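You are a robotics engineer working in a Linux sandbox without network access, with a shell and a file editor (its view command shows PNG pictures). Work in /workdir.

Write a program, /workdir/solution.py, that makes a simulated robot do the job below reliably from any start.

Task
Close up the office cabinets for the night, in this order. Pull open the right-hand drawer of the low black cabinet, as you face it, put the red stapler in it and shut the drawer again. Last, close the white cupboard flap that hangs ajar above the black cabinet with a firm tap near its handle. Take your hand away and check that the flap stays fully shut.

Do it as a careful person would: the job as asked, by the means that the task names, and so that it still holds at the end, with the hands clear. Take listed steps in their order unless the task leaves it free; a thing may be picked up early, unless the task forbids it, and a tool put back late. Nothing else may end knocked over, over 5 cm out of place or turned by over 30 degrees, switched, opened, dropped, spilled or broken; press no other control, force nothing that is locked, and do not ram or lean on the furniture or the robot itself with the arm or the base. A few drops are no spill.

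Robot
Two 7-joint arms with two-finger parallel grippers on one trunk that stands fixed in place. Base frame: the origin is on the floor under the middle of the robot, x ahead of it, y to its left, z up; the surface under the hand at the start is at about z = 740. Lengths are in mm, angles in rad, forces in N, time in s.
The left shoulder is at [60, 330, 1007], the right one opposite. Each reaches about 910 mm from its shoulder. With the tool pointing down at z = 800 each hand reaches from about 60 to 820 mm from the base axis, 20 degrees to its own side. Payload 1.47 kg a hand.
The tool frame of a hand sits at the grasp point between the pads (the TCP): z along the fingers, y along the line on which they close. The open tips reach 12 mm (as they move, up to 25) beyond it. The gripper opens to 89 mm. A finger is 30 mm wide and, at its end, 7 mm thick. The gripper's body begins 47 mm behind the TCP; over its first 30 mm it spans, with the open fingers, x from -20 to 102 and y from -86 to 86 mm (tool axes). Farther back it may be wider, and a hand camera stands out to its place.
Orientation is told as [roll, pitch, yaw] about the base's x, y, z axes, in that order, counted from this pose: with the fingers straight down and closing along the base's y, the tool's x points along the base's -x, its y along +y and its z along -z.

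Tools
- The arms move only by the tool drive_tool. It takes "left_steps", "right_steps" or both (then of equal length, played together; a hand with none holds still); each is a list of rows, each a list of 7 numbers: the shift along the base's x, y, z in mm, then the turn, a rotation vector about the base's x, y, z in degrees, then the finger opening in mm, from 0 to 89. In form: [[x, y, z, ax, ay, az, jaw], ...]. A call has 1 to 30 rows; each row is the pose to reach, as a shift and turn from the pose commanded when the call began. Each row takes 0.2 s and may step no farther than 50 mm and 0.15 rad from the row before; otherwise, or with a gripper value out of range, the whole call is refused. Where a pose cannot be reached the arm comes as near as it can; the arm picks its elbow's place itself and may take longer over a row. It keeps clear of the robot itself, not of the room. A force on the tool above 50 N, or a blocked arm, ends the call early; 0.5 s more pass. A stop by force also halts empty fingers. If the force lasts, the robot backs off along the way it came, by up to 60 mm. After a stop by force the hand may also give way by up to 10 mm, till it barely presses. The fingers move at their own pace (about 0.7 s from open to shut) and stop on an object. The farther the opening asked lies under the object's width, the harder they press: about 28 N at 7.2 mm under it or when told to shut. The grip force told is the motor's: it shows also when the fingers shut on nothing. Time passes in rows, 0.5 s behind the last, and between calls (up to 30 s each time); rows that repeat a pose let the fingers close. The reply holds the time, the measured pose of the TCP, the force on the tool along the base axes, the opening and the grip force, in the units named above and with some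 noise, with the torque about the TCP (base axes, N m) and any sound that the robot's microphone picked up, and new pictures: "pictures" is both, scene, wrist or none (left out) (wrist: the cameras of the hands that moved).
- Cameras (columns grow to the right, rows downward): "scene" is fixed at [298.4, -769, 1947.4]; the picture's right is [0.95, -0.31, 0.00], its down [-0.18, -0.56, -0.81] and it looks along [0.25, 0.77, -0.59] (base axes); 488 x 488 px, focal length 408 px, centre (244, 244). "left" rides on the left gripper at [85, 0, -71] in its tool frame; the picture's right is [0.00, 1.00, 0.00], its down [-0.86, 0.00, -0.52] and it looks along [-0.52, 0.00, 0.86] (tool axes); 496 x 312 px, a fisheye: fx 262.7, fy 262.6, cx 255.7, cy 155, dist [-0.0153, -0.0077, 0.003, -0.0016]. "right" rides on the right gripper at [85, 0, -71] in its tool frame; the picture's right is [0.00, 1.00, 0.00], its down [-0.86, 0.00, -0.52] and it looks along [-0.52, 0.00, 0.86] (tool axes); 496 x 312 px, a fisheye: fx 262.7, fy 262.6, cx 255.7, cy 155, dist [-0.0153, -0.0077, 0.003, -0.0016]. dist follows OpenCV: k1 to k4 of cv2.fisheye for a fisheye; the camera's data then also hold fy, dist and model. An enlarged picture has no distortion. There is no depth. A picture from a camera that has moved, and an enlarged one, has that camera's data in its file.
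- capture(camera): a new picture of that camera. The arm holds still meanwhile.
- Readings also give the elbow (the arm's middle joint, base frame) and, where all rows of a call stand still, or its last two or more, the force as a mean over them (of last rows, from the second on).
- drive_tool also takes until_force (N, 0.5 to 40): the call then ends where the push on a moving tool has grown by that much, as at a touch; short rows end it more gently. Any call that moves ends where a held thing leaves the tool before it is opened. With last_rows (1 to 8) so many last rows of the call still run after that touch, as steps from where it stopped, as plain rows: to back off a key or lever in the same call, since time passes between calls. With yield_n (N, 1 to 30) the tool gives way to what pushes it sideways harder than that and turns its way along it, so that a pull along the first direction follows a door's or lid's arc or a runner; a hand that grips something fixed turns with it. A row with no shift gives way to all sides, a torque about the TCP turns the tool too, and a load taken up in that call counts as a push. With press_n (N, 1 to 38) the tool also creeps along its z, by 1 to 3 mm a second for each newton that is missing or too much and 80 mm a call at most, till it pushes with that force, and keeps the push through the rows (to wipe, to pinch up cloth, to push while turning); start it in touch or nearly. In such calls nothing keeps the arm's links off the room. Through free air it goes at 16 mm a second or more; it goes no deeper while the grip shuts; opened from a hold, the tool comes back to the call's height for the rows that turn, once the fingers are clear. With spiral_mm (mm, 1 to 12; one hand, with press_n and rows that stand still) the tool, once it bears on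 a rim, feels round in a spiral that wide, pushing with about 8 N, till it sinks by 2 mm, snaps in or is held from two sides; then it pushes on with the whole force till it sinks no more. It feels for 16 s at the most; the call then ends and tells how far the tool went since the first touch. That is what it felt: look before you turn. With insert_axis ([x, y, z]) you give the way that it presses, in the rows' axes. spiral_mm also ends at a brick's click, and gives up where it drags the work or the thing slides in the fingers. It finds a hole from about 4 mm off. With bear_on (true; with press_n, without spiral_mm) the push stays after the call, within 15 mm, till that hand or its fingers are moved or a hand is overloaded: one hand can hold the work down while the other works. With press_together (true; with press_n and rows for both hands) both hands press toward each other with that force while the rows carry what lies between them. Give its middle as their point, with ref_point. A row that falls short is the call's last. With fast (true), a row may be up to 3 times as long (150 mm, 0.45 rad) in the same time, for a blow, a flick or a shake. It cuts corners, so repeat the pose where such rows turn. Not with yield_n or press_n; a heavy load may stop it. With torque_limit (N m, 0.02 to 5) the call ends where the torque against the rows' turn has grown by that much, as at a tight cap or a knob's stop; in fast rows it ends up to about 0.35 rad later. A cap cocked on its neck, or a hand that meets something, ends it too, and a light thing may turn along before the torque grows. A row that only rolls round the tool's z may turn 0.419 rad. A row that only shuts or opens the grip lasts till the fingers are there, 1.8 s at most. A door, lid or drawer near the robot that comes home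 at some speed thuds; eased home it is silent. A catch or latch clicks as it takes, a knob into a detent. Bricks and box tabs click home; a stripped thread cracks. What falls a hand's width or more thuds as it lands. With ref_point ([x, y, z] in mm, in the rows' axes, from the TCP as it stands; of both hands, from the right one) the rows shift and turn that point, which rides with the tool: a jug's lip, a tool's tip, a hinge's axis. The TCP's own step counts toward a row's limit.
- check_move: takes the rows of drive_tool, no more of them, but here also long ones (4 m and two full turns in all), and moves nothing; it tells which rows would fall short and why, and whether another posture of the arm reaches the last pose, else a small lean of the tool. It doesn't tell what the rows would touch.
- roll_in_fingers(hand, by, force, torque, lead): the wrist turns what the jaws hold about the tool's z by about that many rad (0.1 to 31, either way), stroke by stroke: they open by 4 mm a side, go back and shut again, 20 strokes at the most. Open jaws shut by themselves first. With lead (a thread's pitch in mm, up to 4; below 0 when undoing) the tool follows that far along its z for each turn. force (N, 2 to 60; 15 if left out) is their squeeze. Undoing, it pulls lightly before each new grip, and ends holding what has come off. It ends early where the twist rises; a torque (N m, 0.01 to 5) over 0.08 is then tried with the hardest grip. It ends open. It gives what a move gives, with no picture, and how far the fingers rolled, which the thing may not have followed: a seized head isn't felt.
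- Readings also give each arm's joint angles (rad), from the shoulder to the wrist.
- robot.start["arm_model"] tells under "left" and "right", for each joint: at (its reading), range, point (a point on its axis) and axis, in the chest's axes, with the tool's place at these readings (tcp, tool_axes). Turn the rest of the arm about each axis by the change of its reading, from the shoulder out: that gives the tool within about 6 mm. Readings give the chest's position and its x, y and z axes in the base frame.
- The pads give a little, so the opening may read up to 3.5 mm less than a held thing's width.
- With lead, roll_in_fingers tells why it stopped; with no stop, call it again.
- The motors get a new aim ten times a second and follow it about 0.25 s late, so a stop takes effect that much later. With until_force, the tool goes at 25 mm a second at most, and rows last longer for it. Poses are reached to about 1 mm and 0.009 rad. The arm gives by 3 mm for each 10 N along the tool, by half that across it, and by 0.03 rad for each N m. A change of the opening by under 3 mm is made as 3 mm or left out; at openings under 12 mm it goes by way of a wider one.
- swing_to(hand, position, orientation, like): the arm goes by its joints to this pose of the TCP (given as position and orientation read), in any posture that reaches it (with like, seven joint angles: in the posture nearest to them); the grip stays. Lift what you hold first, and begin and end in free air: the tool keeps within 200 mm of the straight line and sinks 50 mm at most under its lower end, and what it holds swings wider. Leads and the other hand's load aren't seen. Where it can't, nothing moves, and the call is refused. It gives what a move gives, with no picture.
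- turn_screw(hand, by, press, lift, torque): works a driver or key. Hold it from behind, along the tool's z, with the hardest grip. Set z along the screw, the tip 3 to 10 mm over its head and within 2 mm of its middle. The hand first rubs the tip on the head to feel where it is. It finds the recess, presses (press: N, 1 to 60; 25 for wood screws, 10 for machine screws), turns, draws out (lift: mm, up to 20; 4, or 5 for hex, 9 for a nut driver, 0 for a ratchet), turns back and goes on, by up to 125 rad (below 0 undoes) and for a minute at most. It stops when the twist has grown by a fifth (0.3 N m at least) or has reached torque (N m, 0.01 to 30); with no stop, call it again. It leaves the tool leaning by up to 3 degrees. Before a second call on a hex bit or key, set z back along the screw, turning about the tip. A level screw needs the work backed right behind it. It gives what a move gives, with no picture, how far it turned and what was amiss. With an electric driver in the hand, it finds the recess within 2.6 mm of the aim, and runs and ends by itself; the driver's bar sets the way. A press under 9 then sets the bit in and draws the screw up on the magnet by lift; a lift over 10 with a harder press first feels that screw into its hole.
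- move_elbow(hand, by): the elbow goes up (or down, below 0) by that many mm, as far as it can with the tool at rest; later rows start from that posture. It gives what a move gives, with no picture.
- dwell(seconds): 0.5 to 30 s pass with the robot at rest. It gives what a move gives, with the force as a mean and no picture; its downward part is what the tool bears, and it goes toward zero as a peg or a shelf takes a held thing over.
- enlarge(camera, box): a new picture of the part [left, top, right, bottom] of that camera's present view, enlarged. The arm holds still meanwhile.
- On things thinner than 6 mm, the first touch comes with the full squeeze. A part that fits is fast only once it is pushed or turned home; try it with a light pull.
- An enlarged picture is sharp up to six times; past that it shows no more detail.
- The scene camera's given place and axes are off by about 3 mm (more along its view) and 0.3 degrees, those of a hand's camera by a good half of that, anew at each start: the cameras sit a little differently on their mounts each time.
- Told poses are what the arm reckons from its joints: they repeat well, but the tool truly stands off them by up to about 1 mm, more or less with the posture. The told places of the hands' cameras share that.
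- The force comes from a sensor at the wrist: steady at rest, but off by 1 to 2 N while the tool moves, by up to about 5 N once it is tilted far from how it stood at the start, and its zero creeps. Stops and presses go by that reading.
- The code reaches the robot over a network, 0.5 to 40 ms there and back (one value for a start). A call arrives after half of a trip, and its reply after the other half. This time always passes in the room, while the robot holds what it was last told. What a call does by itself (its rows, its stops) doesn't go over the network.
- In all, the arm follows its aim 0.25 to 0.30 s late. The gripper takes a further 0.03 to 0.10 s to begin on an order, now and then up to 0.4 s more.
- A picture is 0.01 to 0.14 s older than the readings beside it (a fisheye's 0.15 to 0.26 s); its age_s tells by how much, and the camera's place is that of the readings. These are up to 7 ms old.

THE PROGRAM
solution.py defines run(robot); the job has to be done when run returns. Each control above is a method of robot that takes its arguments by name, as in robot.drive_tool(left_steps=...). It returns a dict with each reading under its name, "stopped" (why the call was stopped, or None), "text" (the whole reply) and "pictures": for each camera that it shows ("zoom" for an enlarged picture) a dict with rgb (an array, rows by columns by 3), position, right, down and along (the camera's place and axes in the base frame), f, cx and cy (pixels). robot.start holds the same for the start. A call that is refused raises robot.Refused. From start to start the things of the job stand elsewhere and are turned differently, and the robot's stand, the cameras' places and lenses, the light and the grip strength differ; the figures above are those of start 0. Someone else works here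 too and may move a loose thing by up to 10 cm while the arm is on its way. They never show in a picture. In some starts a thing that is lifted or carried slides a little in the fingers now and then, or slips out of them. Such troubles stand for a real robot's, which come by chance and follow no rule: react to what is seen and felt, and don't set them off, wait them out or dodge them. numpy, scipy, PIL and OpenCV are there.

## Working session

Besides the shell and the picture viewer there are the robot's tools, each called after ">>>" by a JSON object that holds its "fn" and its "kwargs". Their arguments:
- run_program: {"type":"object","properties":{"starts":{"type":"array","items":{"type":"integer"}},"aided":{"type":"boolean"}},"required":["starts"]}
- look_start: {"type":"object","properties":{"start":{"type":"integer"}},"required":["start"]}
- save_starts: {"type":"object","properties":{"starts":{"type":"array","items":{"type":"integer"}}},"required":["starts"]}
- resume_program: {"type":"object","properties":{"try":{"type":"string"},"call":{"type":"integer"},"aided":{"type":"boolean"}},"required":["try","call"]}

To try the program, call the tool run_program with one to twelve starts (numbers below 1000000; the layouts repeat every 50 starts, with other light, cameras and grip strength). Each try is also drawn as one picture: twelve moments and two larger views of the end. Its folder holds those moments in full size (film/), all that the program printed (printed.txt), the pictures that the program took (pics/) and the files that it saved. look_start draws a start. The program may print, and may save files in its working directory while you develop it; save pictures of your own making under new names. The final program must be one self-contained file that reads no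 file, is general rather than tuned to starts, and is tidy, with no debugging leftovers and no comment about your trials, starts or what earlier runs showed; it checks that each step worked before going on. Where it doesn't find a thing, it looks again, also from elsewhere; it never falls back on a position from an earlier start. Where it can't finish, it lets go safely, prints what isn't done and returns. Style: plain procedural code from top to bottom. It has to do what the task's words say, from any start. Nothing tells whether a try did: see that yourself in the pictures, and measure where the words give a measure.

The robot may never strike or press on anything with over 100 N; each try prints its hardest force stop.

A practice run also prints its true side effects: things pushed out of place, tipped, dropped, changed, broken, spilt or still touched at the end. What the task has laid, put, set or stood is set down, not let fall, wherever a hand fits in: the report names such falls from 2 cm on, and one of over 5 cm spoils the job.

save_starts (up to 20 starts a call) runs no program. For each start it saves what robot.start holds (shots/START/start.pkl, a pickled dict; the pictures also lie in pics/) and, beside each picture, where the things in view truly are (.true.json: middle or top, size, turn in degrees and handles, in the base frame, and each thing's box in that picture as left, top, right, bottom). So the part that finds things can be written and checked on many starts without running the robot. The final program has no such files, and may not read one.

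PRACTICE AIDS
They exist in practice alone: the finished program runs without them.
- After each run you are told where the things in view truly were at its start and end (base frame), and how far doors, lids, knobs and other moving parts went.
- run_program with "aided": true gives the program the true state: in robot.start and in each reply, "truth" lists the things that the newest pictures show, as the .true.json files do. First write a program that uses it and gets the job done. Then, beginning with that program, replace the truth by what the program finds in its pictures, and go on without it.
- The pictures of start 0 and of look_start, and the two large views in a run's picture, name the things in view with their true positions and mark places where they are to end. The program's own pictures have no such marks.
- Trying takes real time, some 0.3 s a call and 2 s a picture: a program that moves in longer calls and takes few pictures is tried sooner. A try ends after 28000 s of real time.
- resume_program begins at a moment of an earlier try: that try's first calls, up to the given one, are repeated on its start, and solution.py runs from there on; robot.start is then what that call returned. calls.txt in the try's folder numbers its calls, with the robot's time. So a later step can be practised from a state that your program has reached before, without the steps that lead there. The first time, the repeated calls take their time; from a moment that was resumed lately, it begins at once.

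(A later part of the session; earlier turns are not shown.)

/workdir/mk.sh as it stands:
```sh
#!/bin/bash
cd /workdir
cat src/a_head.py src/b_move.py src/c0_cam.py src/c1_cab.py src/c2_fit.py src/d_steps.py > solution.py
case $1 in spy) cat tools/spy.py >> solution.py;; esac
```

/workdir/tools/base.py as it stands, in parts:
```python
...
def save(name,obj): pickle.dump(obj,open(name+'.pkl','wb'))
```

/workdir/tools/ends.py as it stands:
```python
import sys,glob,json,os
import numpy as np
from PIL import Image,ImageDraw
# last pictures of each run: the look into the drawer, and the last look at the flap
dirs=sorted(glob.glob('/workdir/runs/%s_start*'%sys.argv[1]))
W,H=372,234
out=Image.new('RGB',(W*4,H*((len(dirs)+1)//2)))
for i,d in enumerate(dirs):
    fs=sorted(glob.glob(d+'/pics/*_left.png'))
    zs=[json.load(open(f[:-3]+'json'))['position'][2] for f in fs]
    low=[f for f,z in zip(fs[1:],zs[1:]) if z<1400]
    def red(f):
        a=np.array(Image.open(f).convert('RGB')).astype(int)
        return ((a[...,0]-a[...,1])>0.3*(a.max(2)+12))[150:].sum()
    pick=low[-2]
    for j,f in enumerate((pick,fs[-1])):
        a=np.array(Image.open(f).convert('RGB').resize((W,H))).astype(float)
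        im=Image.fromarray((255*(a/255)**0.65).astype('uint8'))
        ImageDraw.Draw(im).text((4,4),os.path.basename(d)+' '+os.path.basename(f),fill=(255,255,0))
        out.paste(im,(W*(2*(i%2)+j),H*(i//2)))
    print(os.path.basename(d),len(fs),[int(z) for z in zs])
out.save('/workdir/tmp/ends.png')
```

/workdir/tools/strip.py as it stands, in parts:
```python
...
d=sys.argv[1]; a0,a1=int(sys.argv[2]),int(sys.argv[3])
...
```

```bash
cd /workdir && ./mk.sh && awk 'length>115{print FILENAME": "FNR": "length}' solution.py; python3 - <<'EOF'
import ast,re
s=open('/workdir/solution.py').read()
t=ast.parse(s)
names=[n.name for n in t.body if isinstance(n,(ast.FunctionDef,ast.ClassDef))]+[x.id for n in t.body if isinstance(n,ast.Assign) for x in n.targets if isinstance(x,ast.Name)]
for n in t.body:
    if isinstance(n,(ast.Import,ast.ImportFrom)): names+=[a.asname or a.name for a in n.names]
print([n for n in names if len(re.findall(r'\b'+n+r'\b',s))<2], 'truth' in s, 'open(' in s)
EOF
diff tmp/solution_clean_v3.py solution.py | grep '^[<>]' | cut -c1-125; cp solution.py tmp/solution_clean_v4.py
```

```text
[] False False
> # The stapler's top falls from its mouth to its hinge: up to which x it has which height.
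> STAPLER_STEPS = [(10, 61), (35, 57), (55, 52), (75, 47)]
<     """Which pixels the arms and fingers may cover, and the picture's rim."""
>     """Which pixels the arms and fingers may cover, and the picture's rim, all with a margin."""
<     return cv2.dilate(hidden.astype(np.uint8), np.ones((7, 7))) > 0
>     return cv2.dilate(hidden.astype(np.uint8), np.ones((15, 15))) > 0
> def apart(first, second):
>     """How far the stapler's ends lie apart in two poses."""
>     ends = [(-STAPLER_LENGTH / 2, 0, 25), (STAPLER_LENGTH / 2, 0, 25)]
>     return np.linalg.norm(carry(first, ends) - carry(second, ends), axis=1).max()
> 
> 
<     ends = [(-STAPLER_LENGTH / 2, 0, 25), (STAPLER_LENGTH / 2, 0, 25)]
<         if np.linalg.norm(carry(pose, ends) - carry(job.stapler, ends), axis=1).max() < tolerance:
>         if apart(pose, job.stapler) < tolerance:
< FIRM_GRIP = SimpleNamespace(point=(0, 0, 30), axis=(1, 0, 0), offsets=(-15, 0, 15),
<                             rise=10, lean=6, swivels=[0])
> FIRM_GRIP = SimpleNamespace(point=(15, 0, 28), axis=(1, 0, 0), offsets=(-15, 0, 15),
>                             rise=12, lean=6, swivels=[0])
> def failed_twice(job, in_hand):
>     """Whether the stapler, held about like this, has failed to come up twice."""
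>     return sum(apart(in_hand, failed) < 9 for failed in job.failed_holds) >= 2
> 
> 
>     steps = [(STAPLER_BOX[0], end, *STAPLER_BOX[2:5], top) for end, top in STAPLER_STEPS]
<         body = packed([(job.cabinet @ held, STAPLER_BOX)])
>         body = packed([(job.cabinet @ held, box) for box in steps])
<                 yield grip, held
>                 if not failed_twice(job, np.linalg.inv(grip) @ held):
>                     yield grip, held
<     places = (frame(spot, outward_heading(job, spot) + askew) for askew in (0, 15, -15, 30, -30) for spot in spots)
<     return [place @ frame(heading=end) for place in places
<             if any(stapler_grips(supposing(job, stapler=place), FIRM_GRIP)) for end in (0, 180)]
>     places = (frame(spot, outward_heading(job, spot) + askew + end)
>               for askew, spot, end in product((0, 15, -15, 30, -30), spots, (0, 180)))
>     return [place for place in places if any(stapler_grips(supposing(job, stapler=place), FIRM_GRIP))]
<     Over the drawer it should be held firmly: deep between the pads, on its arm and its base. Where
<     the hand can only lean over and pinch its arm, it is first shifted to a handier place on the
<     counter. On its side, it is taken near the hinge.
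>     Over the drawer it should be held firmly: deep between the pads, on its arm and its base, and a
>     little toward the hinge, where it balances. Where the hand can only lean over and pinch its arm,
>     it is first shifted to a handier place on the counter. On its side, it is taken near the hinge.
<     raise Trouble("the stapler is out of reach")
>     raise Trouble("no grip on the stapler is within reach")
<             # A hold that may not bear the stapler will still do to slide it along the counter.
<             if holding(job) and on_counter(onward[-1] @ in_hand):
>             job.failed_holds.append(in_hand)
>             # A hold that may not bear the stapler will do to slide it along the counter, unless it has rolled.
>             if job.now["left_grip_width"] > 30 and on_counter(onward[-1] @ in_hand):
<                           drawer_out=0.0, flap_angle=FLAP_AJAR, stapler=None, punch=None)
>                           drawer_out=0.0, flap_angle=FLAP_AJAR, stapler=None, punch=None, failed_holds=[])
```

>>> {"fn": "run_program", "kwargs": {"starts": [190,191,192,193,194,195,196,197,198,199]}}

```text
start 190: the program ran to its end; ended at 119 s after 63 calls; force stops 0; side effects: none; picture: runs/055_start190/film.png
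truly, at the start (base frame, mm): right base drawer middle [864.0, 174.0, 841.0], slid to 0.0 (shut 0.0, open 374.0); stapler middle [826.0, 117.0, 971.0], turned -16.0 degrees; right cupboard flap middle [687.0, 285.0, 1580.0], turned to 20.0 degrees (shut 0.0, open 85.0); price list middle [544.0, 375.0, 959.0], turned 39.0 degrees; colour meter middle [442.0, -397.0, 855.0], turned -105.0 degrees; service log middle [283.0, 636.0, 961.0], turned 45.0 degrees; hole punch lever middle [710.0, 252.0, 1013.0], turned to -0.0 degrees (shut 0.0, open 16.0)
truly, at the end (base frame, mm): right base drawer middle [864.0, 174.0, 841.0], slid to -0.0 (shut 0.0, open 374.0); right cupboard flap middle [737.0, 336.0, 1571.0], turned to -0.0 degrees (shut 0.0, open 85.0); mains cable spool middle [417.0, -785.0, 925.0], turned -135.0 degrees
truly, parts that move: right base drawer slides from 0 (shut) to 374 (open) mm: 0 at the start, 0 to 296.9 on the way, -0 at the end; right cupboard flap turns from 0 (shut) to 85 (open) degrees: 20 at the start, -0 to 20 on the way, -0 at the end; hole punch lever turns from 0 (shut) to 16 (open) degrees: -0 at the start, -0 to -0 on the way, -0 at the end; stapler arm turns from 0 (shut) to 9 (open) degrees: -0 at the start, -0 to 0.1 on the way, -0 at the end; middle base drawer slides from 0 (shut) to 374 (open) mm: 0 at the start, 0 to 0 on the way, 0 at the end; right base door turns from 0 (shut) to 100 (open) degrees: 0 at the start, 0 to 0 on the way, 0 at the end
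Done: the stapler is in the shut drawer, and the flap stays shut.

start 191: the program ran to its end; ended at 120 s after 64 calls; force stops 0; side effects: none; picture: runs/055_start191/film.png
truly, at the start (base frame, mm): right base drawer middle [438.0, 684.0, 841.0], slid to 0.0 (shut 0.0, open 374.0); stapler middle [467.0, 529.0, 971.0], turned 19.0 degrees; right cupboard flap middle [234.0, 638.0, 1580.0], turned to 20.0 degrees (shut 0.0, open 85.0); stapler arm middle [468.0, 529.0, 996.0], turned to -0.0 degrees (shut 0.0, open 9.0); hole punch lever middle [274.0, 630.0, 1013.0], turned to -0.0 degrees (shut 0.0, open 16.0); hole punch middle [270.0, 640.0, 974.0], turned 20.0 degrees; sealed deionised water bottle middle [630.0, 630.0, 1110.0], turned -30.0 degrees
truly, at the end (base frame, mm): right base drawer middle [438.0, 683.0, 841.0], slid to 0.4 (shut 0.0, open 374.0); right cupboard flap middle [234.0, 709.0, 1571.0], turned to 0.0 degrees (shut 0.0, open 85.0)
truly, parts that move: right base drawer slides from 0 (shut) to 374 (open) mm: 0 at the start, 0 to 298.4 on the way, 0.4 at the end; right cupboard flap turns from 0 (shut) to 85 (open) degrees: 20 at the start, 0 to 20 on the way, 0 at the end; stapler arm turns from 0 (shut) to 9 (open) degrees: -0 at the start, -0 to -0 on the way, -0 at the end; hole punch lever turns from 0 (shut) to 16 (open) degrees: -0 at the start, -0 to -0 on the way, -0 at the end; middle base drawer slides from 0 (shut) to 374 (open) mm: 0 at the start, 0 to 0 on the way, 0 at the end; right base door turns from 0 (shut) to 100 (open) degrees: 0 at the start, 0 to 0 on the way, 0 at the end
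Done: the stapler is in the shut drawer, and the flap stays shut.

start 192: the program ran to its end; ended at 118 s after 62 calls; force stops 0; side effects: none; picture: runs/055_start192/film.png
truly, at the start (base frame, mm): right base drawer middle [864.0, 174.0, 841.0], slid to 0.0 (shut 0.0, open 374.0); stapler middle [825.0, 62.0, 971.0], turned -157.0 degrees; right cupboard flap middle [687.0, 285.0, 1580.0], turned to 20.0 degrees (shut 0.0, open 85.0); price list middle [544.0, 375.0, 959.0], turned 39.0 degrees; colour meter middle [442.0, -397.0, 855.0], turned -105.0 degrees; service log middle [283.0, 636.0, 961.0], turned 45.0 degrees; hole punch lever middle [710.0, 252.0, 1013.0], turned to -0.0 degrees (shut 0.0, open 16.0)
truly, at the end (base frame, mm): right base drawer middle [864.0, 174.0, 841.0], slid to -0.0 (shut 0.0, open 374.0); right cupboard flap middle [737.0, 336.0, 1571.0], turned to -0.0 degrees (shut 0.0, open 85.0); mains cable spool middle [417.0, -785.0, 925.0], turned -135.0 degrees
truly, parts that move: right base drawer slides from 0 (shut) to 374 (open) mm: 0 at the start, 0 to 296.5 on the way, -0 at the end; right cupboard flap turns from 0 (shut) to 85 (open) degrees: 20 at the start, -0 to 20 on the way, -0 at the end; hole punch lever turns from 0 (shut) to 16 (open) degrees: -0 at the start, -0 to -0 on the way, -0 at the end; stapler arm turns from 0 (shut) to 9 (open) degrees: -0 at the start, -0 to 0.1 on the way, -0 at the end; middle base drawer slides from 0 (shut) to 374 (open) mm: 0 at the start, 0 to 0 on the way, 0 at the end; right base door turns from 0 (shut) to 100 (open) degrees: 0 at the start, 0 to 0 on the way, 0 at the end
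Done: the stapler is in the shut drawer, and the flap stays shut.

start 193: the program ran to its end; ended at 173 s after 106 calls; force stops 0; side effects: none; picture: runs/055_start193/film.png
truly, at the start (base frame, mm): right base drawer middle [864.0, 174.0, 841.0], slid to 0.0 (shut 0.0, open 374.0); stapler middle [827.0, 91.0, 971.0], turned -114.0 degrees; right cupboard flap middle [687.0, 285.0, 1580.0], turned to 20.0 degrees (shut 0.0, open 85.0); price list middle [544.0, 375.0, 959.0], turned 39.0 degrees; colour meter middle [442.0, -397.0, 855.0], turned -105.0 degrees; service log middle [283.0, 636.0, 961.0], turned 45.0 degrees; hole punch lever middle [710.0, 252.0, 1013.0], turned to -0.0 degrees (shut 0.0, open 16.0)
truly, at the end (base frame, mm): right base drawer middle [864.0, 174.0, 841.0], slid to 0.0 (shut 0.0, open 374.0); right cupboard flap middle [737.0, 336.0, 1571.0], turned to 0.0 degrees (shut 0.0, open 85.0); mains cable spool middle [417.0, -785.0, 925.0], turned -135.0 degrees
truly, parts that move: right base drawer slides from 0 (shut) to 374 (open) mm: 0 at the start, 0 to 297 on the way, 0 at the end; right cupboard flap turns from 0 (shut) to 85 (open) degrees: 20 at the start, 0 to 20 on the way, 0 at the end; hole punch lever turns from 0 (shut) to 16 (open) degrees: -0 at the start, -0 to -0 on the way, -0 at the end; stapler arm turns from 0 (shut) to 9 (open) degrees: -0 at the start, -0 to 0.5 on the way, -0 at the end; middle base drawer slides from 0 (shut) to 374 (open) mm: 0 at the start, 0 to 0 on the way, 0 at the end; right base door turns from 0 (shut) to 100 (open) degrees: 0 at the start, 0 to 0 on the way, 0 at the end
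Done: the stapler is in the shut drawer, and the flap stays shut.

start 194: the program ran to its end; ended at 125 s after 64 calls; force stops 0; side effects: none; picture: runs/055_start194/film.png
truly, at the start (base frame, mm): right base drawer middle [828.0, 138.0, 841.0], slid to 0.0 (shut 0.0, open 374.0); stapler middle [803.0, 79.0, 971.0], turned -57.0 degrees; right cupboard flap middle [652.0, 250.0, 1580.0], turned to 20.0 degrees (shut 0.0, open 85.0); price list middle [509.0, 339.0, 959.0], turned 39.0 degrees; service log middle [247.0, 601.0, 961.0], turned 45.0 degrees; colour meter middle [407.0, -432.0, 855.0], turned -105.0 degrees; grants binder middle [594.0, 608.0, 1112.0], turned -45.0 degrees; leases binder middle [547.0, 655.0, 1112.0], turned -45.0 degrees; hole punch lever middle [674.0, 217.0, 1013.0], turned to -0.0 degrees (shut 0.0, open 16.0); travel binder middle [501.0, 701.0, 1112.0], turned -45.0 degrees; middle base drawer middle [516.0, 451.0, 841.0], slid to 0.0 (shut 0.0, open 374.0)
truly, at the end (base frame, mm): right base drawer middle [828.0, 138.0, 841.0], slid to 0.0 (shut 0.0, open 374.0); right cupboard flap middle [702.0, 300.0, 1571.0], turned to 0.1 degrees (shut 0.0, open 85.0); colour meter middle [407.0, -432.0, 855.0], turned -105.0 degrees; mains cable spool middle [382.0, -820.0, 925.0], turned -135.0 degrees
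truly, parts that move: right base drawer slides from 0 (shut) to 374 (open) mm: 0 at the start, 0 to 297.1 on the way, 0 at the end; right cupboard flap turns from 0 (shut) to 85 (open) degrees: 20 at the start, 0.1 to 20 on the way, 0.1 at the end; hole punch lever turns from 0 (shut) to 16 (open) degrees: -0 at the start, -0 to -0 on the way, -0 at the end; middle base drawer slides from 0 (shut) to 374 (open) mm: 0 at the start, 0 to 0 on the way, 0 at the end; stapler arm turns from 0 (shut) to 9 (open) degrees: -0 at the start, -0 to -0 on the way, -0 at the end; right base door turns from 0 (shut) to 100 (open) degrees: 0 at the start, 0 to 0 on the way, 0 at the end
Done: the stapler is in the shut drawer, and the flap stays shut.

start 195: the program ran to its end; ended at 148 s after 86 calls; force stops 0; side effects: none; picture: runs/055_start195/film.png
truly, at the start (base frame, mm): right base drawer middle [899.0, 138.0, 841.0], slid to 0.0 (shut 0.0, open 374.0); stapler middle [847.0, 17.0, 971.0], turned -56.0 degrees; right cupboard flap middle [722.0, 250.0, 1580.0], turned to 20.0 degrees (shut 0.0, open 85.0); price list middle [580.0, 339.0, 959.0], turned 39.0 degrees; service log middle [318.0, 601.0, 961.0], turned 45.0 degrees; colour meter middle [477.0, -432.0, 855.0], turned -105.0 degrees
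truly, at the end (base frame, mm): right base drawer middle [899.0, 138.0, 841.0], slid to 0.0 (shut 0.0, open 374.0); right cupboard flap middle [773.0, 300.0, 1571.0], turned to -0.0 degrees (shut 0.0, open 85.0)
truly, parts that move: right base drawer slides from 0 (shut) to 374 (open) mm: 0 at the start, 0 to 296.6 on the way, 0 at the end; right cupboard flap turns from 0 (shut) to 85 (open) degrees: 20 at the start, -0 to 20 on the way, -0 at the end; stapler arm turns from 0 (shut) to 9 (open) degrees: -0 at the start, -0 to 0.2 on the way, -0 at the end; hole punch lever turns from 0 (shut) to 16 (open) degrees: -0 at the start, -0 to -0 on the way, -0 at the end; middle base drawer slides from 0 (shut) to 374 (open) mm: 0 at the start, 0 to 0 on the way, 0 at the end; right base door turns from 0 (shut) to 100 (open) degrees: 0 at the start, 0 to 0 on the way, 0 at the end
Done: the stapler is in the shut drawer, and the flap stays shut.

start 196: the program ran to its end; ended at 157 s after 95 calls; force stops 1, the hardest at 50 N; side effects: none; picture: runs/055_start196/film.png
truly, at the start (base frame, mm): right base drawer middle [864.0, 174.0, 841.0], slid to 0.0 (shut 0.0, open 374.0); stapler middle [815.0, 102.0, 971.0], turned 12.0 degrees; right cupboard flap middle [687.0, 285.0, 1580.0], turned to 20.0 degrees (shut 0.0, open 85.0); price list middle [544.0, 375.0, 959.0], turned 39.0 degrees; colour meter middle [442.0, -397.0, 855.0], turned -105.0 degrees; service log middle [283.0, 636.0, 961.0], turned 45.0 degrees; hole punch lever middle [710.0, 252.0, 1013.0], turned to -0.0 degrees (shut 0.0, open 16.0)
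truly, at the end (base frame, mm): right base drawer middle [864.0, 174.0, 841.0], slid to -0.0 (shut 0.0, open 374.0); right cupboard flap middle [737.0, 336.0, 1571.0], turned to 0.0 degrees (shut 0.0, open 85.0); mains cable spool middle [417.0, -785.0, 925.0], turned -135.0 degrees
truly, parts that move: right base drawer slides from 0 (shut) to 374 (open) mm: 0 at the start, 0 to 297.7 on the way, -0 at the end; right cupboard flap turns from 0 (shut) to 85 (open) degrees: 20 at the start, -0 to 20 on the way, 0 at the end; hole punch lever turns from 0 (shut) to 16 (open) degrees: -0 at the start, -0 to -0 on the way, -0 at the end; stapler arm turns from 0 (shut) to 9 (open) degrees: -0 at the start, -0 to -0 on the way, -0 at the end; middle base drawer slides from 0 (shut) to 374 (open) mm: 0 at the start, 0 to 0 on the way, 0 at the end; right base door turns from 0 (shut) to 100 (open) degrees: 0 at the start, 0 to 0 on the way, 0 at the end
Done: the stapler is in the shut drawer, and the flap stays shut.

start 197: the program ran to its end; ended at 151 s after 86 calls; force stops 0; side effects: none; picture: runs/055_start197/film.png
truly, at the start (base frame, mm): right base drawer middle [899.0, 138.0, 841.0], slid to 0.0 (shut 0.0, open 374.0); stapler middle [863.0, 27.0, 971.0], turned -89.0 degrees; right cupboard flap middle [722.0, 250.0, 1580.0], turned to 20.0 degrees (shut 0.0, open 85.0); price list middle [580.0, 339.0, 959.0], turned 39.0 degrees; service log middle [318.0, 601.0, 961.0], turned 45.0 degrees; colour meter middle [477.0, -432.0, 855.0], turned -105.0 degrees
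truly, at the end (base frame, mm): right base drawer middle [899.0, 138.0, 841.0], slid to -0.0 (shut 0.0, open 374.0); right cupboard flap middle [773.0, 300.0, 1571.0], turned to -0.0 degrees (shut 0.0, open 85.0)
truly, parts that move: right base drawer slides from 0 (shut) to 374 (open) mm: 0 at the start, 0 to 296 on the way, -0 at the end; right cupboard flap turns from 0 (shut) to 85 (open) degrees: 20 at the start, -0 to 20 on the way, -0 at the end; stapler arm turns from 0 (shut) to 9 (open) degrees: -0 at the start, -0 to 2.7 on the way, -0 at the end; hole punch lever turns from 0 (shut) to 16 (open) degrees: -0 at the start, -0 to -0 on the way, -0 at the end; middle base drawer slides from 0 (shut) to 374 (open) mm: 0 at the start, 0 to 0 on the way, 0 at the end; right base door turns from 0 (shut) to 100 (open) degrees: 0 at the start, 0 to 0 on the way, 0 at the end
Done: the stapler is in the shut drawer, and the flap stays shut.

start 198: the program ran to its end; ended at 158 s after 95 calls; force stops 0; side effects: none; picture: runs/055_start198/film.png
truly, at the start (base frame, mm): right base drawer middle [864.0, 174.0, 841.0], slid to 0.0 (shut 0.0, open 374.0); stapler middle [819.0, 103.0, 971.0], turned -54.0 degrees; right cupboard flap middle [687.0, 285.0, 1580.0], turned to 20.0 degrees (shut 0.0, open 85.0); price list middle [544.0, 375.0, 959.0], turned 39.0 degrees; colour meter middle [442.0, -397.0, 855.0], turned -105.0 degrees; service log middle [283.0, 636.0, 961.0], turned 45.0 degrees; hole punch lever middle [710.0, 252.0, 1013.0], turned to -0.0 degrees (shut 0.0, open 16.0)
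truly, at the end (base frame, mm): right base drawer middle [864.0, 174.0, 841.0], slid to -0.0 (shut 0.0, open 374.0); right cupboard flap middle [737.0, 336.0, 1571.0], turned to -0.0 degrees (shut 0.0, open 85.0); mains cable spool middle [417.0, -785.0, 925.0], turned -135.0 degrees
truly, parts that move: right base drawer slides from 0 (shut) to 374 (open) mm: 0 at the start, 0 to 296.8 on the way, -0 at the end; right cupboard flap turns from 0 (shut) to 85 (open) degrees: 20 at the start, -0 to 20 on the way, -0 at the end; hole punch lever turns from 0 (shut) to 16 (open) degrees: -0 at the start, -0 to -0 on the way, -0 at the end; stapler arm turns from 0 (shut) to 9 (open) degrees: -0 at the start, -0 to 0.1 on the way, -0 at the end; middle base drawer slides from 0 (shut) to 374 (open) mm: 0 at the start, 0 to 0 on the way, 0 at the end; right base door turns from 0 (shut) to 100 (open) degrees: 0 at the start, 0 to 0 on the way, 0 at the end
Done: the stapler is in the shut drawer, and the flap stays shut.

start 199: the program ran to its end; ended at 149 s after 86 calls; force stops 0; side effects: none; picture: runs/055_start199/film.png
truly, at the start (base frame, mm): right base drawer middle [899.0, 138.0, 841.0], slid to 0.0 (shut 0.0, open 374.0); stapler middle [862.0, 37.0, 971.0], turned -71.0 degrees; right cupboard flap middle [722.0, 250.0, 1580.0], turned to 20.0 degrees (shut 0.0, open 85.0); price list middle [580.0, 339.0, 959.0], turned 39.0 degrees; service log middle [318.0, 601.0, 961.0], turned 45.0 degrees; colour meter middle [477.0, -432.0, 855.0], turned -105.0 degrees
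truly, at the end (base frame, mm): right base drawer middle [899.0, 138.0, 841.0], slid to 0.0 (shut 0.0, open 374.0); right cupboard flap middle [773.0, 300.0, 1571.0], turned to 0.0 degrees (shut 0.0, open 85.0)
truly, parts that move: right base drawer slides from 0 (shut) to 374 (open) mm: 0 at the start, 0 to 296.3 on the way, 0 at the end; right cupboard flap turns from 0 (shut) to 85 (open) degrees: 20 at the start, 0 to 20 on the way, 0 at the end; stapler arm turns from 0 (shut) to 9 (open) degrees: -0 at the start, -0 to 0.4 on the way, -0 at the end; hole punch lever turns from 0 (shut) to 16 (open) degrees: -0 at the start, -0 to -0 on the way, -0 at the end; middle base drawer slides from 0 (shut) to 374 (open) mm: 0 at the start, 0 to 0 on the way, 0 at the end; right base door turns from 0 (shut) to 100 (open) degrees: 0 at the start, 0 to 0 on the way, 0 at the end
Done: the stapler is in the shut drawer, and the flap stays shut.
```

```bash
cd /workdir && cmp solution.py tmp/solution_clean_v4.py && echo same && python3 tools/ends.py 055; ls -d */ | head -50; ls tries 2>/dev/null | grep 055
```

```text
same
055_start190 13 [1300, 1299, 1298, 1298, 1187, 1136, 1099, 1100, 1111, 1298, 1299, 1575, 1574]
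055_start191 13 [1299, 1299, 1298, 1299, 1163, 1105, 1060, 1060, 1072, 1298, 1298, 1574, 1574]
055_start192 13 [1299, 1298, 1298, 1298, 1177, 1126, 1093, 1093, 1106, 1298, 1299, 1574, 1574]
055_start193 24 [1299, 1298, 1298, 1298, 1182, 1131, 1095, 1095, 1106, 1298, 1181, 1125, 1180, 1300, 1175, 1131, 1103, 1102, 1114, 1297, 1299, 1573, 1574, 1574]
055_start194 13 [1300, 1298, 1298, 1298, 1188, 1136, 1100, 1100, 1113, 1298, 1298, 1574, 1574]
055_start195 19 [1299, 1298, 1298, 1299, 1192, 1144, 1114, 1114, 1127, 1298, 1187, 1135, 1099, 1099, 1111, 1298, 1298, 1573, 1574]
055_start196 22 [1299, 1298, 1297, 1298, 1188, 1135, 1187, 1190, 1143, 1112, 1112, 1124, 1298, 1179, 1128, 1088, 1088, 1100, 1298, 1299, 1574, 1573]
055_start197 19 [1299, 1298, 1298, 1298, 1153, 1106, 1075, 1074, 1087, 1298, 1183, 1127, 1089, 1089, 1101, 1297, 1298, 1574, 1573]
055_start198 22 [1299, 1298, 1298, 1298, 1188, 1136, 1187, 1190, 1143, 1112, 1112, 1124, 1298, 1184, 1126, 1089, 1089, 1100, 1299, 1298, 1573, 1574]
055_start199 19 [1299, 1298, 1298, 1298, 1178, 1130, 1100, 1100, 1112, 1298, 1188, 1136, 1100, 1100, 1112, 1298, 1298, 1575, 1574]
pics/
runs/
shots/
src/
start0/
tmp/
tools/
```

View /workdir/tmp/ends.png

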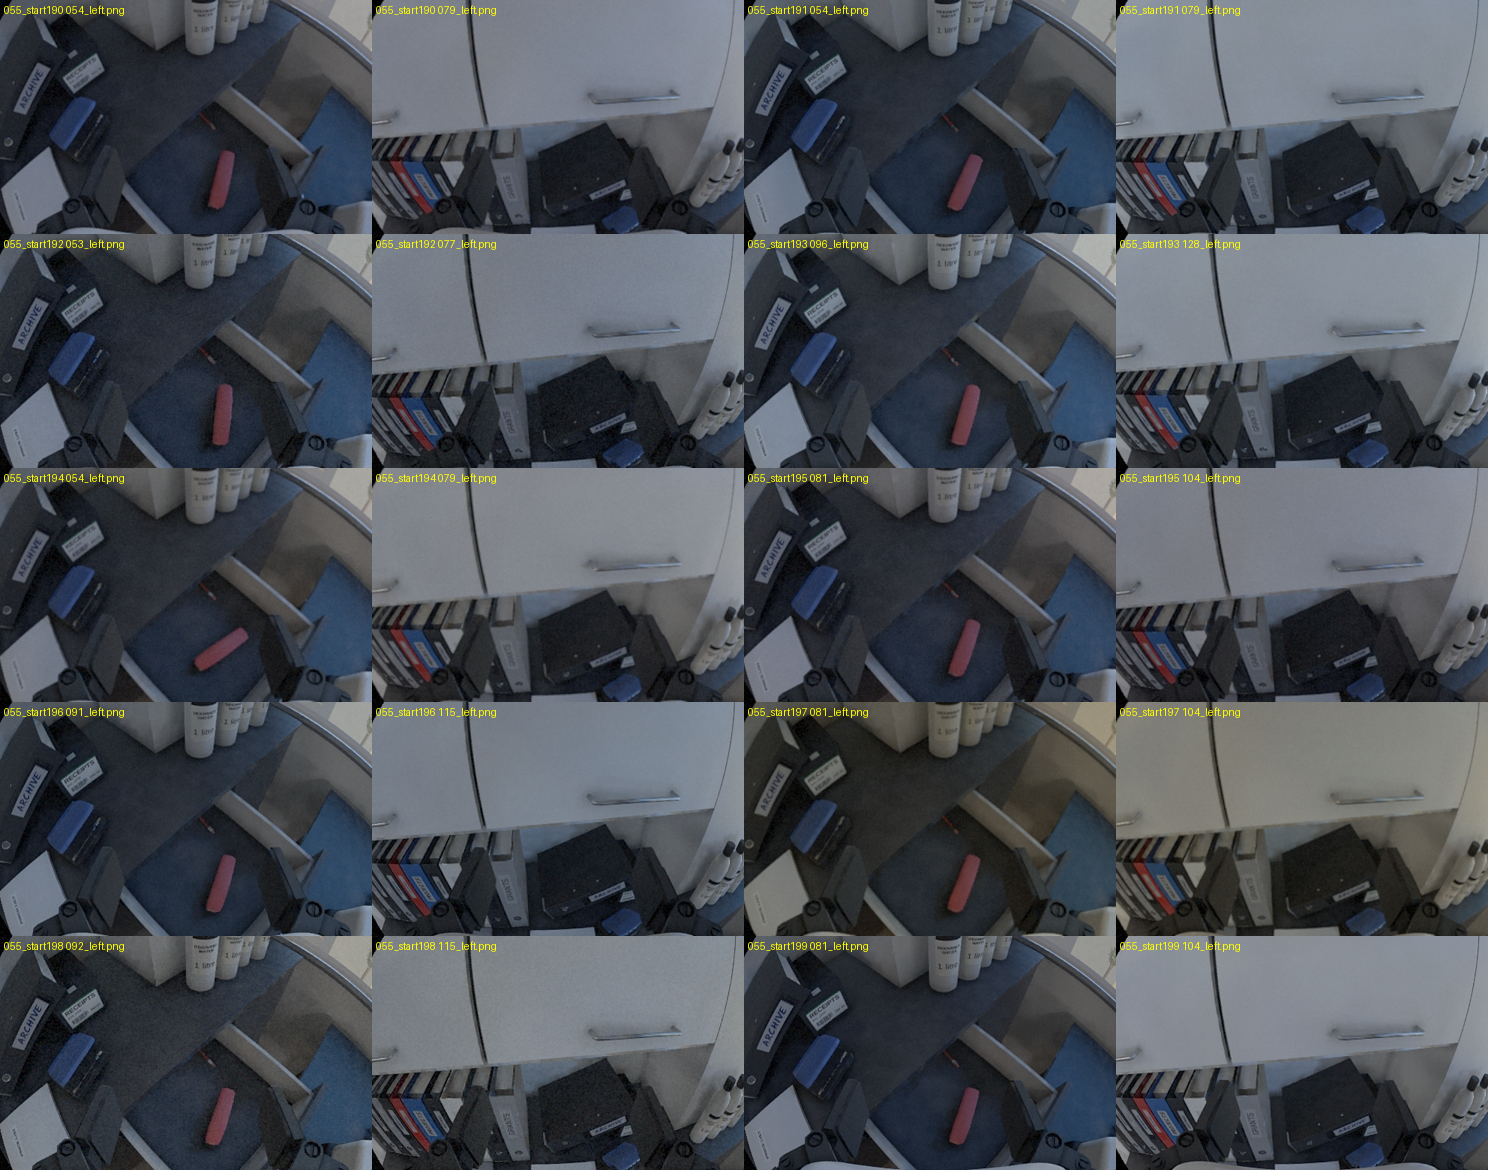

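```bash
cd /workdir && ls runs | grep 055; cat tools/strip.py; cat tools/ends.py; for s in 193 196 198; do echo == $s; cat runs/055_start$s/printed.txt; ls runs/055_start$s; done
```

```text
055_start190
055_start191
055_start192
055_start193
055_start194
055_start195
055_start196
055_start197
055_start198
055_start199
import sys,glob,os
import numpy as np
from PIL import Image,ImageDraw
d=sys.argv[1]; a0,a1=int(sys.argv[2]),int(sys.argv[3])
fs=sorted(glob.glob('/workdir/runs/%s/pics/*_left.png'%d))[a0:a1]
W,H=248,156; n=6
out=Image.new('RGB',(W*n,H*((len(fs)+n-1)//n)))
for i,f in enumerate(fs):
    a=np.array(Image.open(f).convert('RGB').resize((W,H))).astype(float)
    im=Image.fromarray((255*(a/255)**0.65).astype('uint8'))
    ImageDraw.Draw(im).text((4,4),d[4:]+' '+os.path.basename(f)[:3],fill=(255,255,0))
    out.paste(im,(W*(i%n),H*(i//n)))
out.save(sys.argv[4])
import sys,glob,json,os
import numpy as np
from PIL import Image,ImageDraw
# last pictures of each run: the look into the drawer, and the last look at the flap
dirs=sorted(glob.glob('/workdir/runs/%s_start*'%sys.argv[1]))
W,H=372,234
out=Image.new('RGB',(W*4,H*((len(dirs)+1)//2)))
for i,d in enumerate(dirs):
    fs=sorted(glob.glob(d+'/pics/*_left.png'))
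    zs=[json.load(open(f[:-3]+'json'))['position'][2] for f in fs]
    low=[f for f,z in zip(fs[1:],zs[1:]) if z<1400]
    def red(f):
        a=np.array(Image.open(f).convert('RGB')).astype(int)
        return ((a[...,0]-a[...,1])>0.3*(a.max(2)+12))[150:].sum()
    pick=low[-2]
    for j,f in enumerate((pick,fs[-1])):
        a=np.array(Image.open(f).convert('RGB').resize((W,H))).astype(float)
        im=Image.fromarray((255*(a/255)**0.65).astype('uint8'))
        ImageDraw.Draw(im).text((4,4),os.path.basename(d)+' '+os.path.basename(f),fill=(255,255,0))
        out.paste(im,(W*(2*(i%2)+j),H*(i//2)))
    print(os.path.basename(d),len(fs),[int(z) for z in zs])
out.save('/workdir/tmp/ends.png')
== 193
Done: the stapler is in the shut drawer, and the flap stays shut.
calls.txt
film
film.png
pics
printed.txt
solution.py
== 196
Done: the stapler is in the shut drawer, and the flap stays shut.
calls.txt
film
film.png
pics
printed.txt
solution.py
== 198
Done: the stapler is in the shut drawer, and the flap stays shut.
calls.txt
film
film.png
pics
printed.txt
solution.py
```

```bash
cd /workdir && for s in 193 196; do echo == $s; cut -c1-220 runs/055_start$s/calls.txt; done
```

```text
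== 193
1 2.2 s drive_tool
2 2.2 s capture
3 9.2 s drive_tool
4 10.2 s dwell
5 10.2 s capture
6 11.2 s drive_tool
7 14.1 s drive_tool
8 16.6 s drive_tool
9 18.2 s drive_tool
10 30.7 s drive_tool
11 32.7 s drive_tool
12 34.6 s drive_tool
13 35.4 s drive_tool
14 38.2 s drive_tool
15 39.2 s dwell
16 39.2 s capture
17 41.0 s drive_tool
18 41.7 s drive_tool
19 42.8 s dwell
20 42.8 s capture
21 47.7 s drive_tool
22 48.7 s dwell
23 48.7 s capture
24 51.6 s drive_tool
25 52.6 s dwell
26 52.6 s capture
27 55.0 s drive_tool
28 56.0 s dwell
29 56.0 s capture
30 57.9 s drive_tool
31 58.9 s dwell
32 58.9 s capture
33 59.9 s drive_tool
34 60.9 s dwell
35 60.9 s capture
36 64.1 s drive_tool
37 65.6 s drive_tool
38 67.2 s drive_tool
39 68.5 s drive_tool
40 70.4 s drive_tool
41 71.7 s swing_to
42 72.4 s drive_tool
43 73.4 s dwell
44 73.4 s capture
45 76.1 s drive_tool
46 77.1 s dwell
47 77.1 s capture
48 80.8 s drive_tool
49 81.8 s dwell
50 81.9 s capture
51 82.9 s drive_tool
52 84.0 s dwell
53 84.0 s capture
54 85.6 s drive_tool
55 86.4 s drive_tool
56 87.4 s dwell
57 87.4 s capture
58 90.5 s drive_tool
59 91.5 s dwell
60 91.5 s capture
61 94.2 s drive_tool
62 95.2 s dwell
63 95.2 s capture
64 98.5 s drive_tool
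65 99.5 s dwell
66 99.5 s capture
67 101.7 s drive_tool
68 102.7 s dwell
69 102.7 s capture
70 103.7 s drive_tool
71 104.7 s dwell
72 104.7 s capture
73 107.9 s drive_tool
74 112.2 s drive_tool
75 113.7 s drive_tool
76 114.9 s drive_tool
77 117.0 s drive_tool
78 117.8 s drive_tool
79 118.8 s dwell
80 118.8 s capture
81 121.8 s drive_tool
82 124.4 s drive_tool
83 125.9 s drive_tool
84 138.9 s drive_tool
85 140.9 s drive_tool
86 142.8 s drive_tool
87 143.6 s drive_tool
88 146.4 s drive_tool
89 147.4 s dwell
90 147.4 s capture
91 148.2 s drive_tool
92 150.9 s drive_tool
93 151.9 s dwell
94 151.9 s capture
95 154.5 s drive_tool
96 157.0 s drive_tool
97 159.5 s dwell
98 162.1 s drive_tool
99 163.1 s dwell
100 163.1 s capture
101 165.3 s drive_tool
102 167.7 s drive_tool
103 170.2 s dwell
104 172.1 s drive_tool
105 173.2 s dwell
106 173.2 s capture
== 196
1 2.2 s drive_tool
2 2.2 s capture
3 9.1 s drive_tool
4 10.2 s dwell
5 10.2 s capture
6 11.1 s drive_tool
7 13.9 s drive_tool
8 16.6 s drive_tool
9 18.1 s drive_tool
10 30.7 s drive_tool
11 32.7 s drive_tool
12 34.6 s drive_tool
13 37.4 s drive_tool
14 38.5 s dwell
15 38.5 s capture
16 41.1 s drive_tool
17 41.9 s drive_tool
18 42.9 s dwell
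19 42.9 s capture
20 45.8 s drive_tool
21 46.8 s dwell
22 46.9 s capture
23 50.5 s drive_tool
24 51.6 s dwell
25 51.6 s capture
26 52.6 s drive_tool
27 53.7 s dwell
28 53.7 s capture
29 57.1 s drive_tool
30 58.1 s dwell
31 58.1 s capture
32 61.1 s drive_tool
33 62.1 s dwell
34 62.1 s capture
35 64.6 s drive_tool
36 65.6 s dwell
37 65.6 s capture
38 67.3 s drive_tool
39 68.3 s dwell
40 68.3 s capture
41 69.3 s drive_tool
42 70.3 s dwell
43 70.3 s capture
44 72.6 s drive_tool
45 74.1 s drive_tool
46 75.7 s drive_tool
47 77.2 s drive_tool
48 79.6 s drive_tool
49 80.4 s drive_tool
50 81.4 s dwell
51 81.5 s capture
52 83.5 s drive_tool
53 85.1 s drive_tool
54 86.1 s dwell
55 86.1 s capture
56 88.9 s drive_tool
57 90.0 s dwell
58 90.0 s capture
59 92.4 s drive_tool
60 93.5 s dwell
61 93.5 s capture
62 95.7 s drive_tool
63 96.7 s dwell
64 96.7 s capture
65 97.7 s drive_tool
66 98.7 s dwell
67 98.8 s capture
68 101.8 s drive_tool
69 106.0 s drive_tool
70 107.6 s drive_tool
71 109.0 s drive_tool
72 111.0 s drive_tool
73 111.7 s drive_tool
74 112.8 s dwell
75 112.8 s capture
76 116.0 s drive_tool
77 118.5 s drive_tool
78 120.1 s drive_tool
79 133.4 s drive_tool
80 134.8 s drive_tool
81 136.8 s drive_tool
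82 139.6 s drive_tool
83 140.6 s dwell
84 140.6 s capture
85 141.4 s drive_tool
86 144.2 s drive_tool
87 145.2 s dwell
88 145.3 s capture
89 147.9 s drive_tool
90 149.5 s drive_tool
91 151.7 s drive_tool
92 154.2 s dwell
93 156.0 s drive_tool
94 157.0 s dwell
95 157.0 s capture
```

```bash
cd /workdir && python3 tools/strip.py 055_start193 0 30 tmp/s193.png && python3 tools/strip.py 055_start196 0 30 tmp/s196.png && python3 tools/strip.py 055_start198 0 30 tmp/s198.png && python3 -c "
from PIL import Image
ims=[Image.open('/workdir/tmp/s%d.png'%s) for s in (193,196,198)]
o=Image.new('RGB',(ims[0].width,sum(i.height for i in ims)))
y=0
for i in ims: o.paste(i,(0,y)); y+=i.height
o.save('/workdir/tmp/s.png')"
```

```text
(no output)
```

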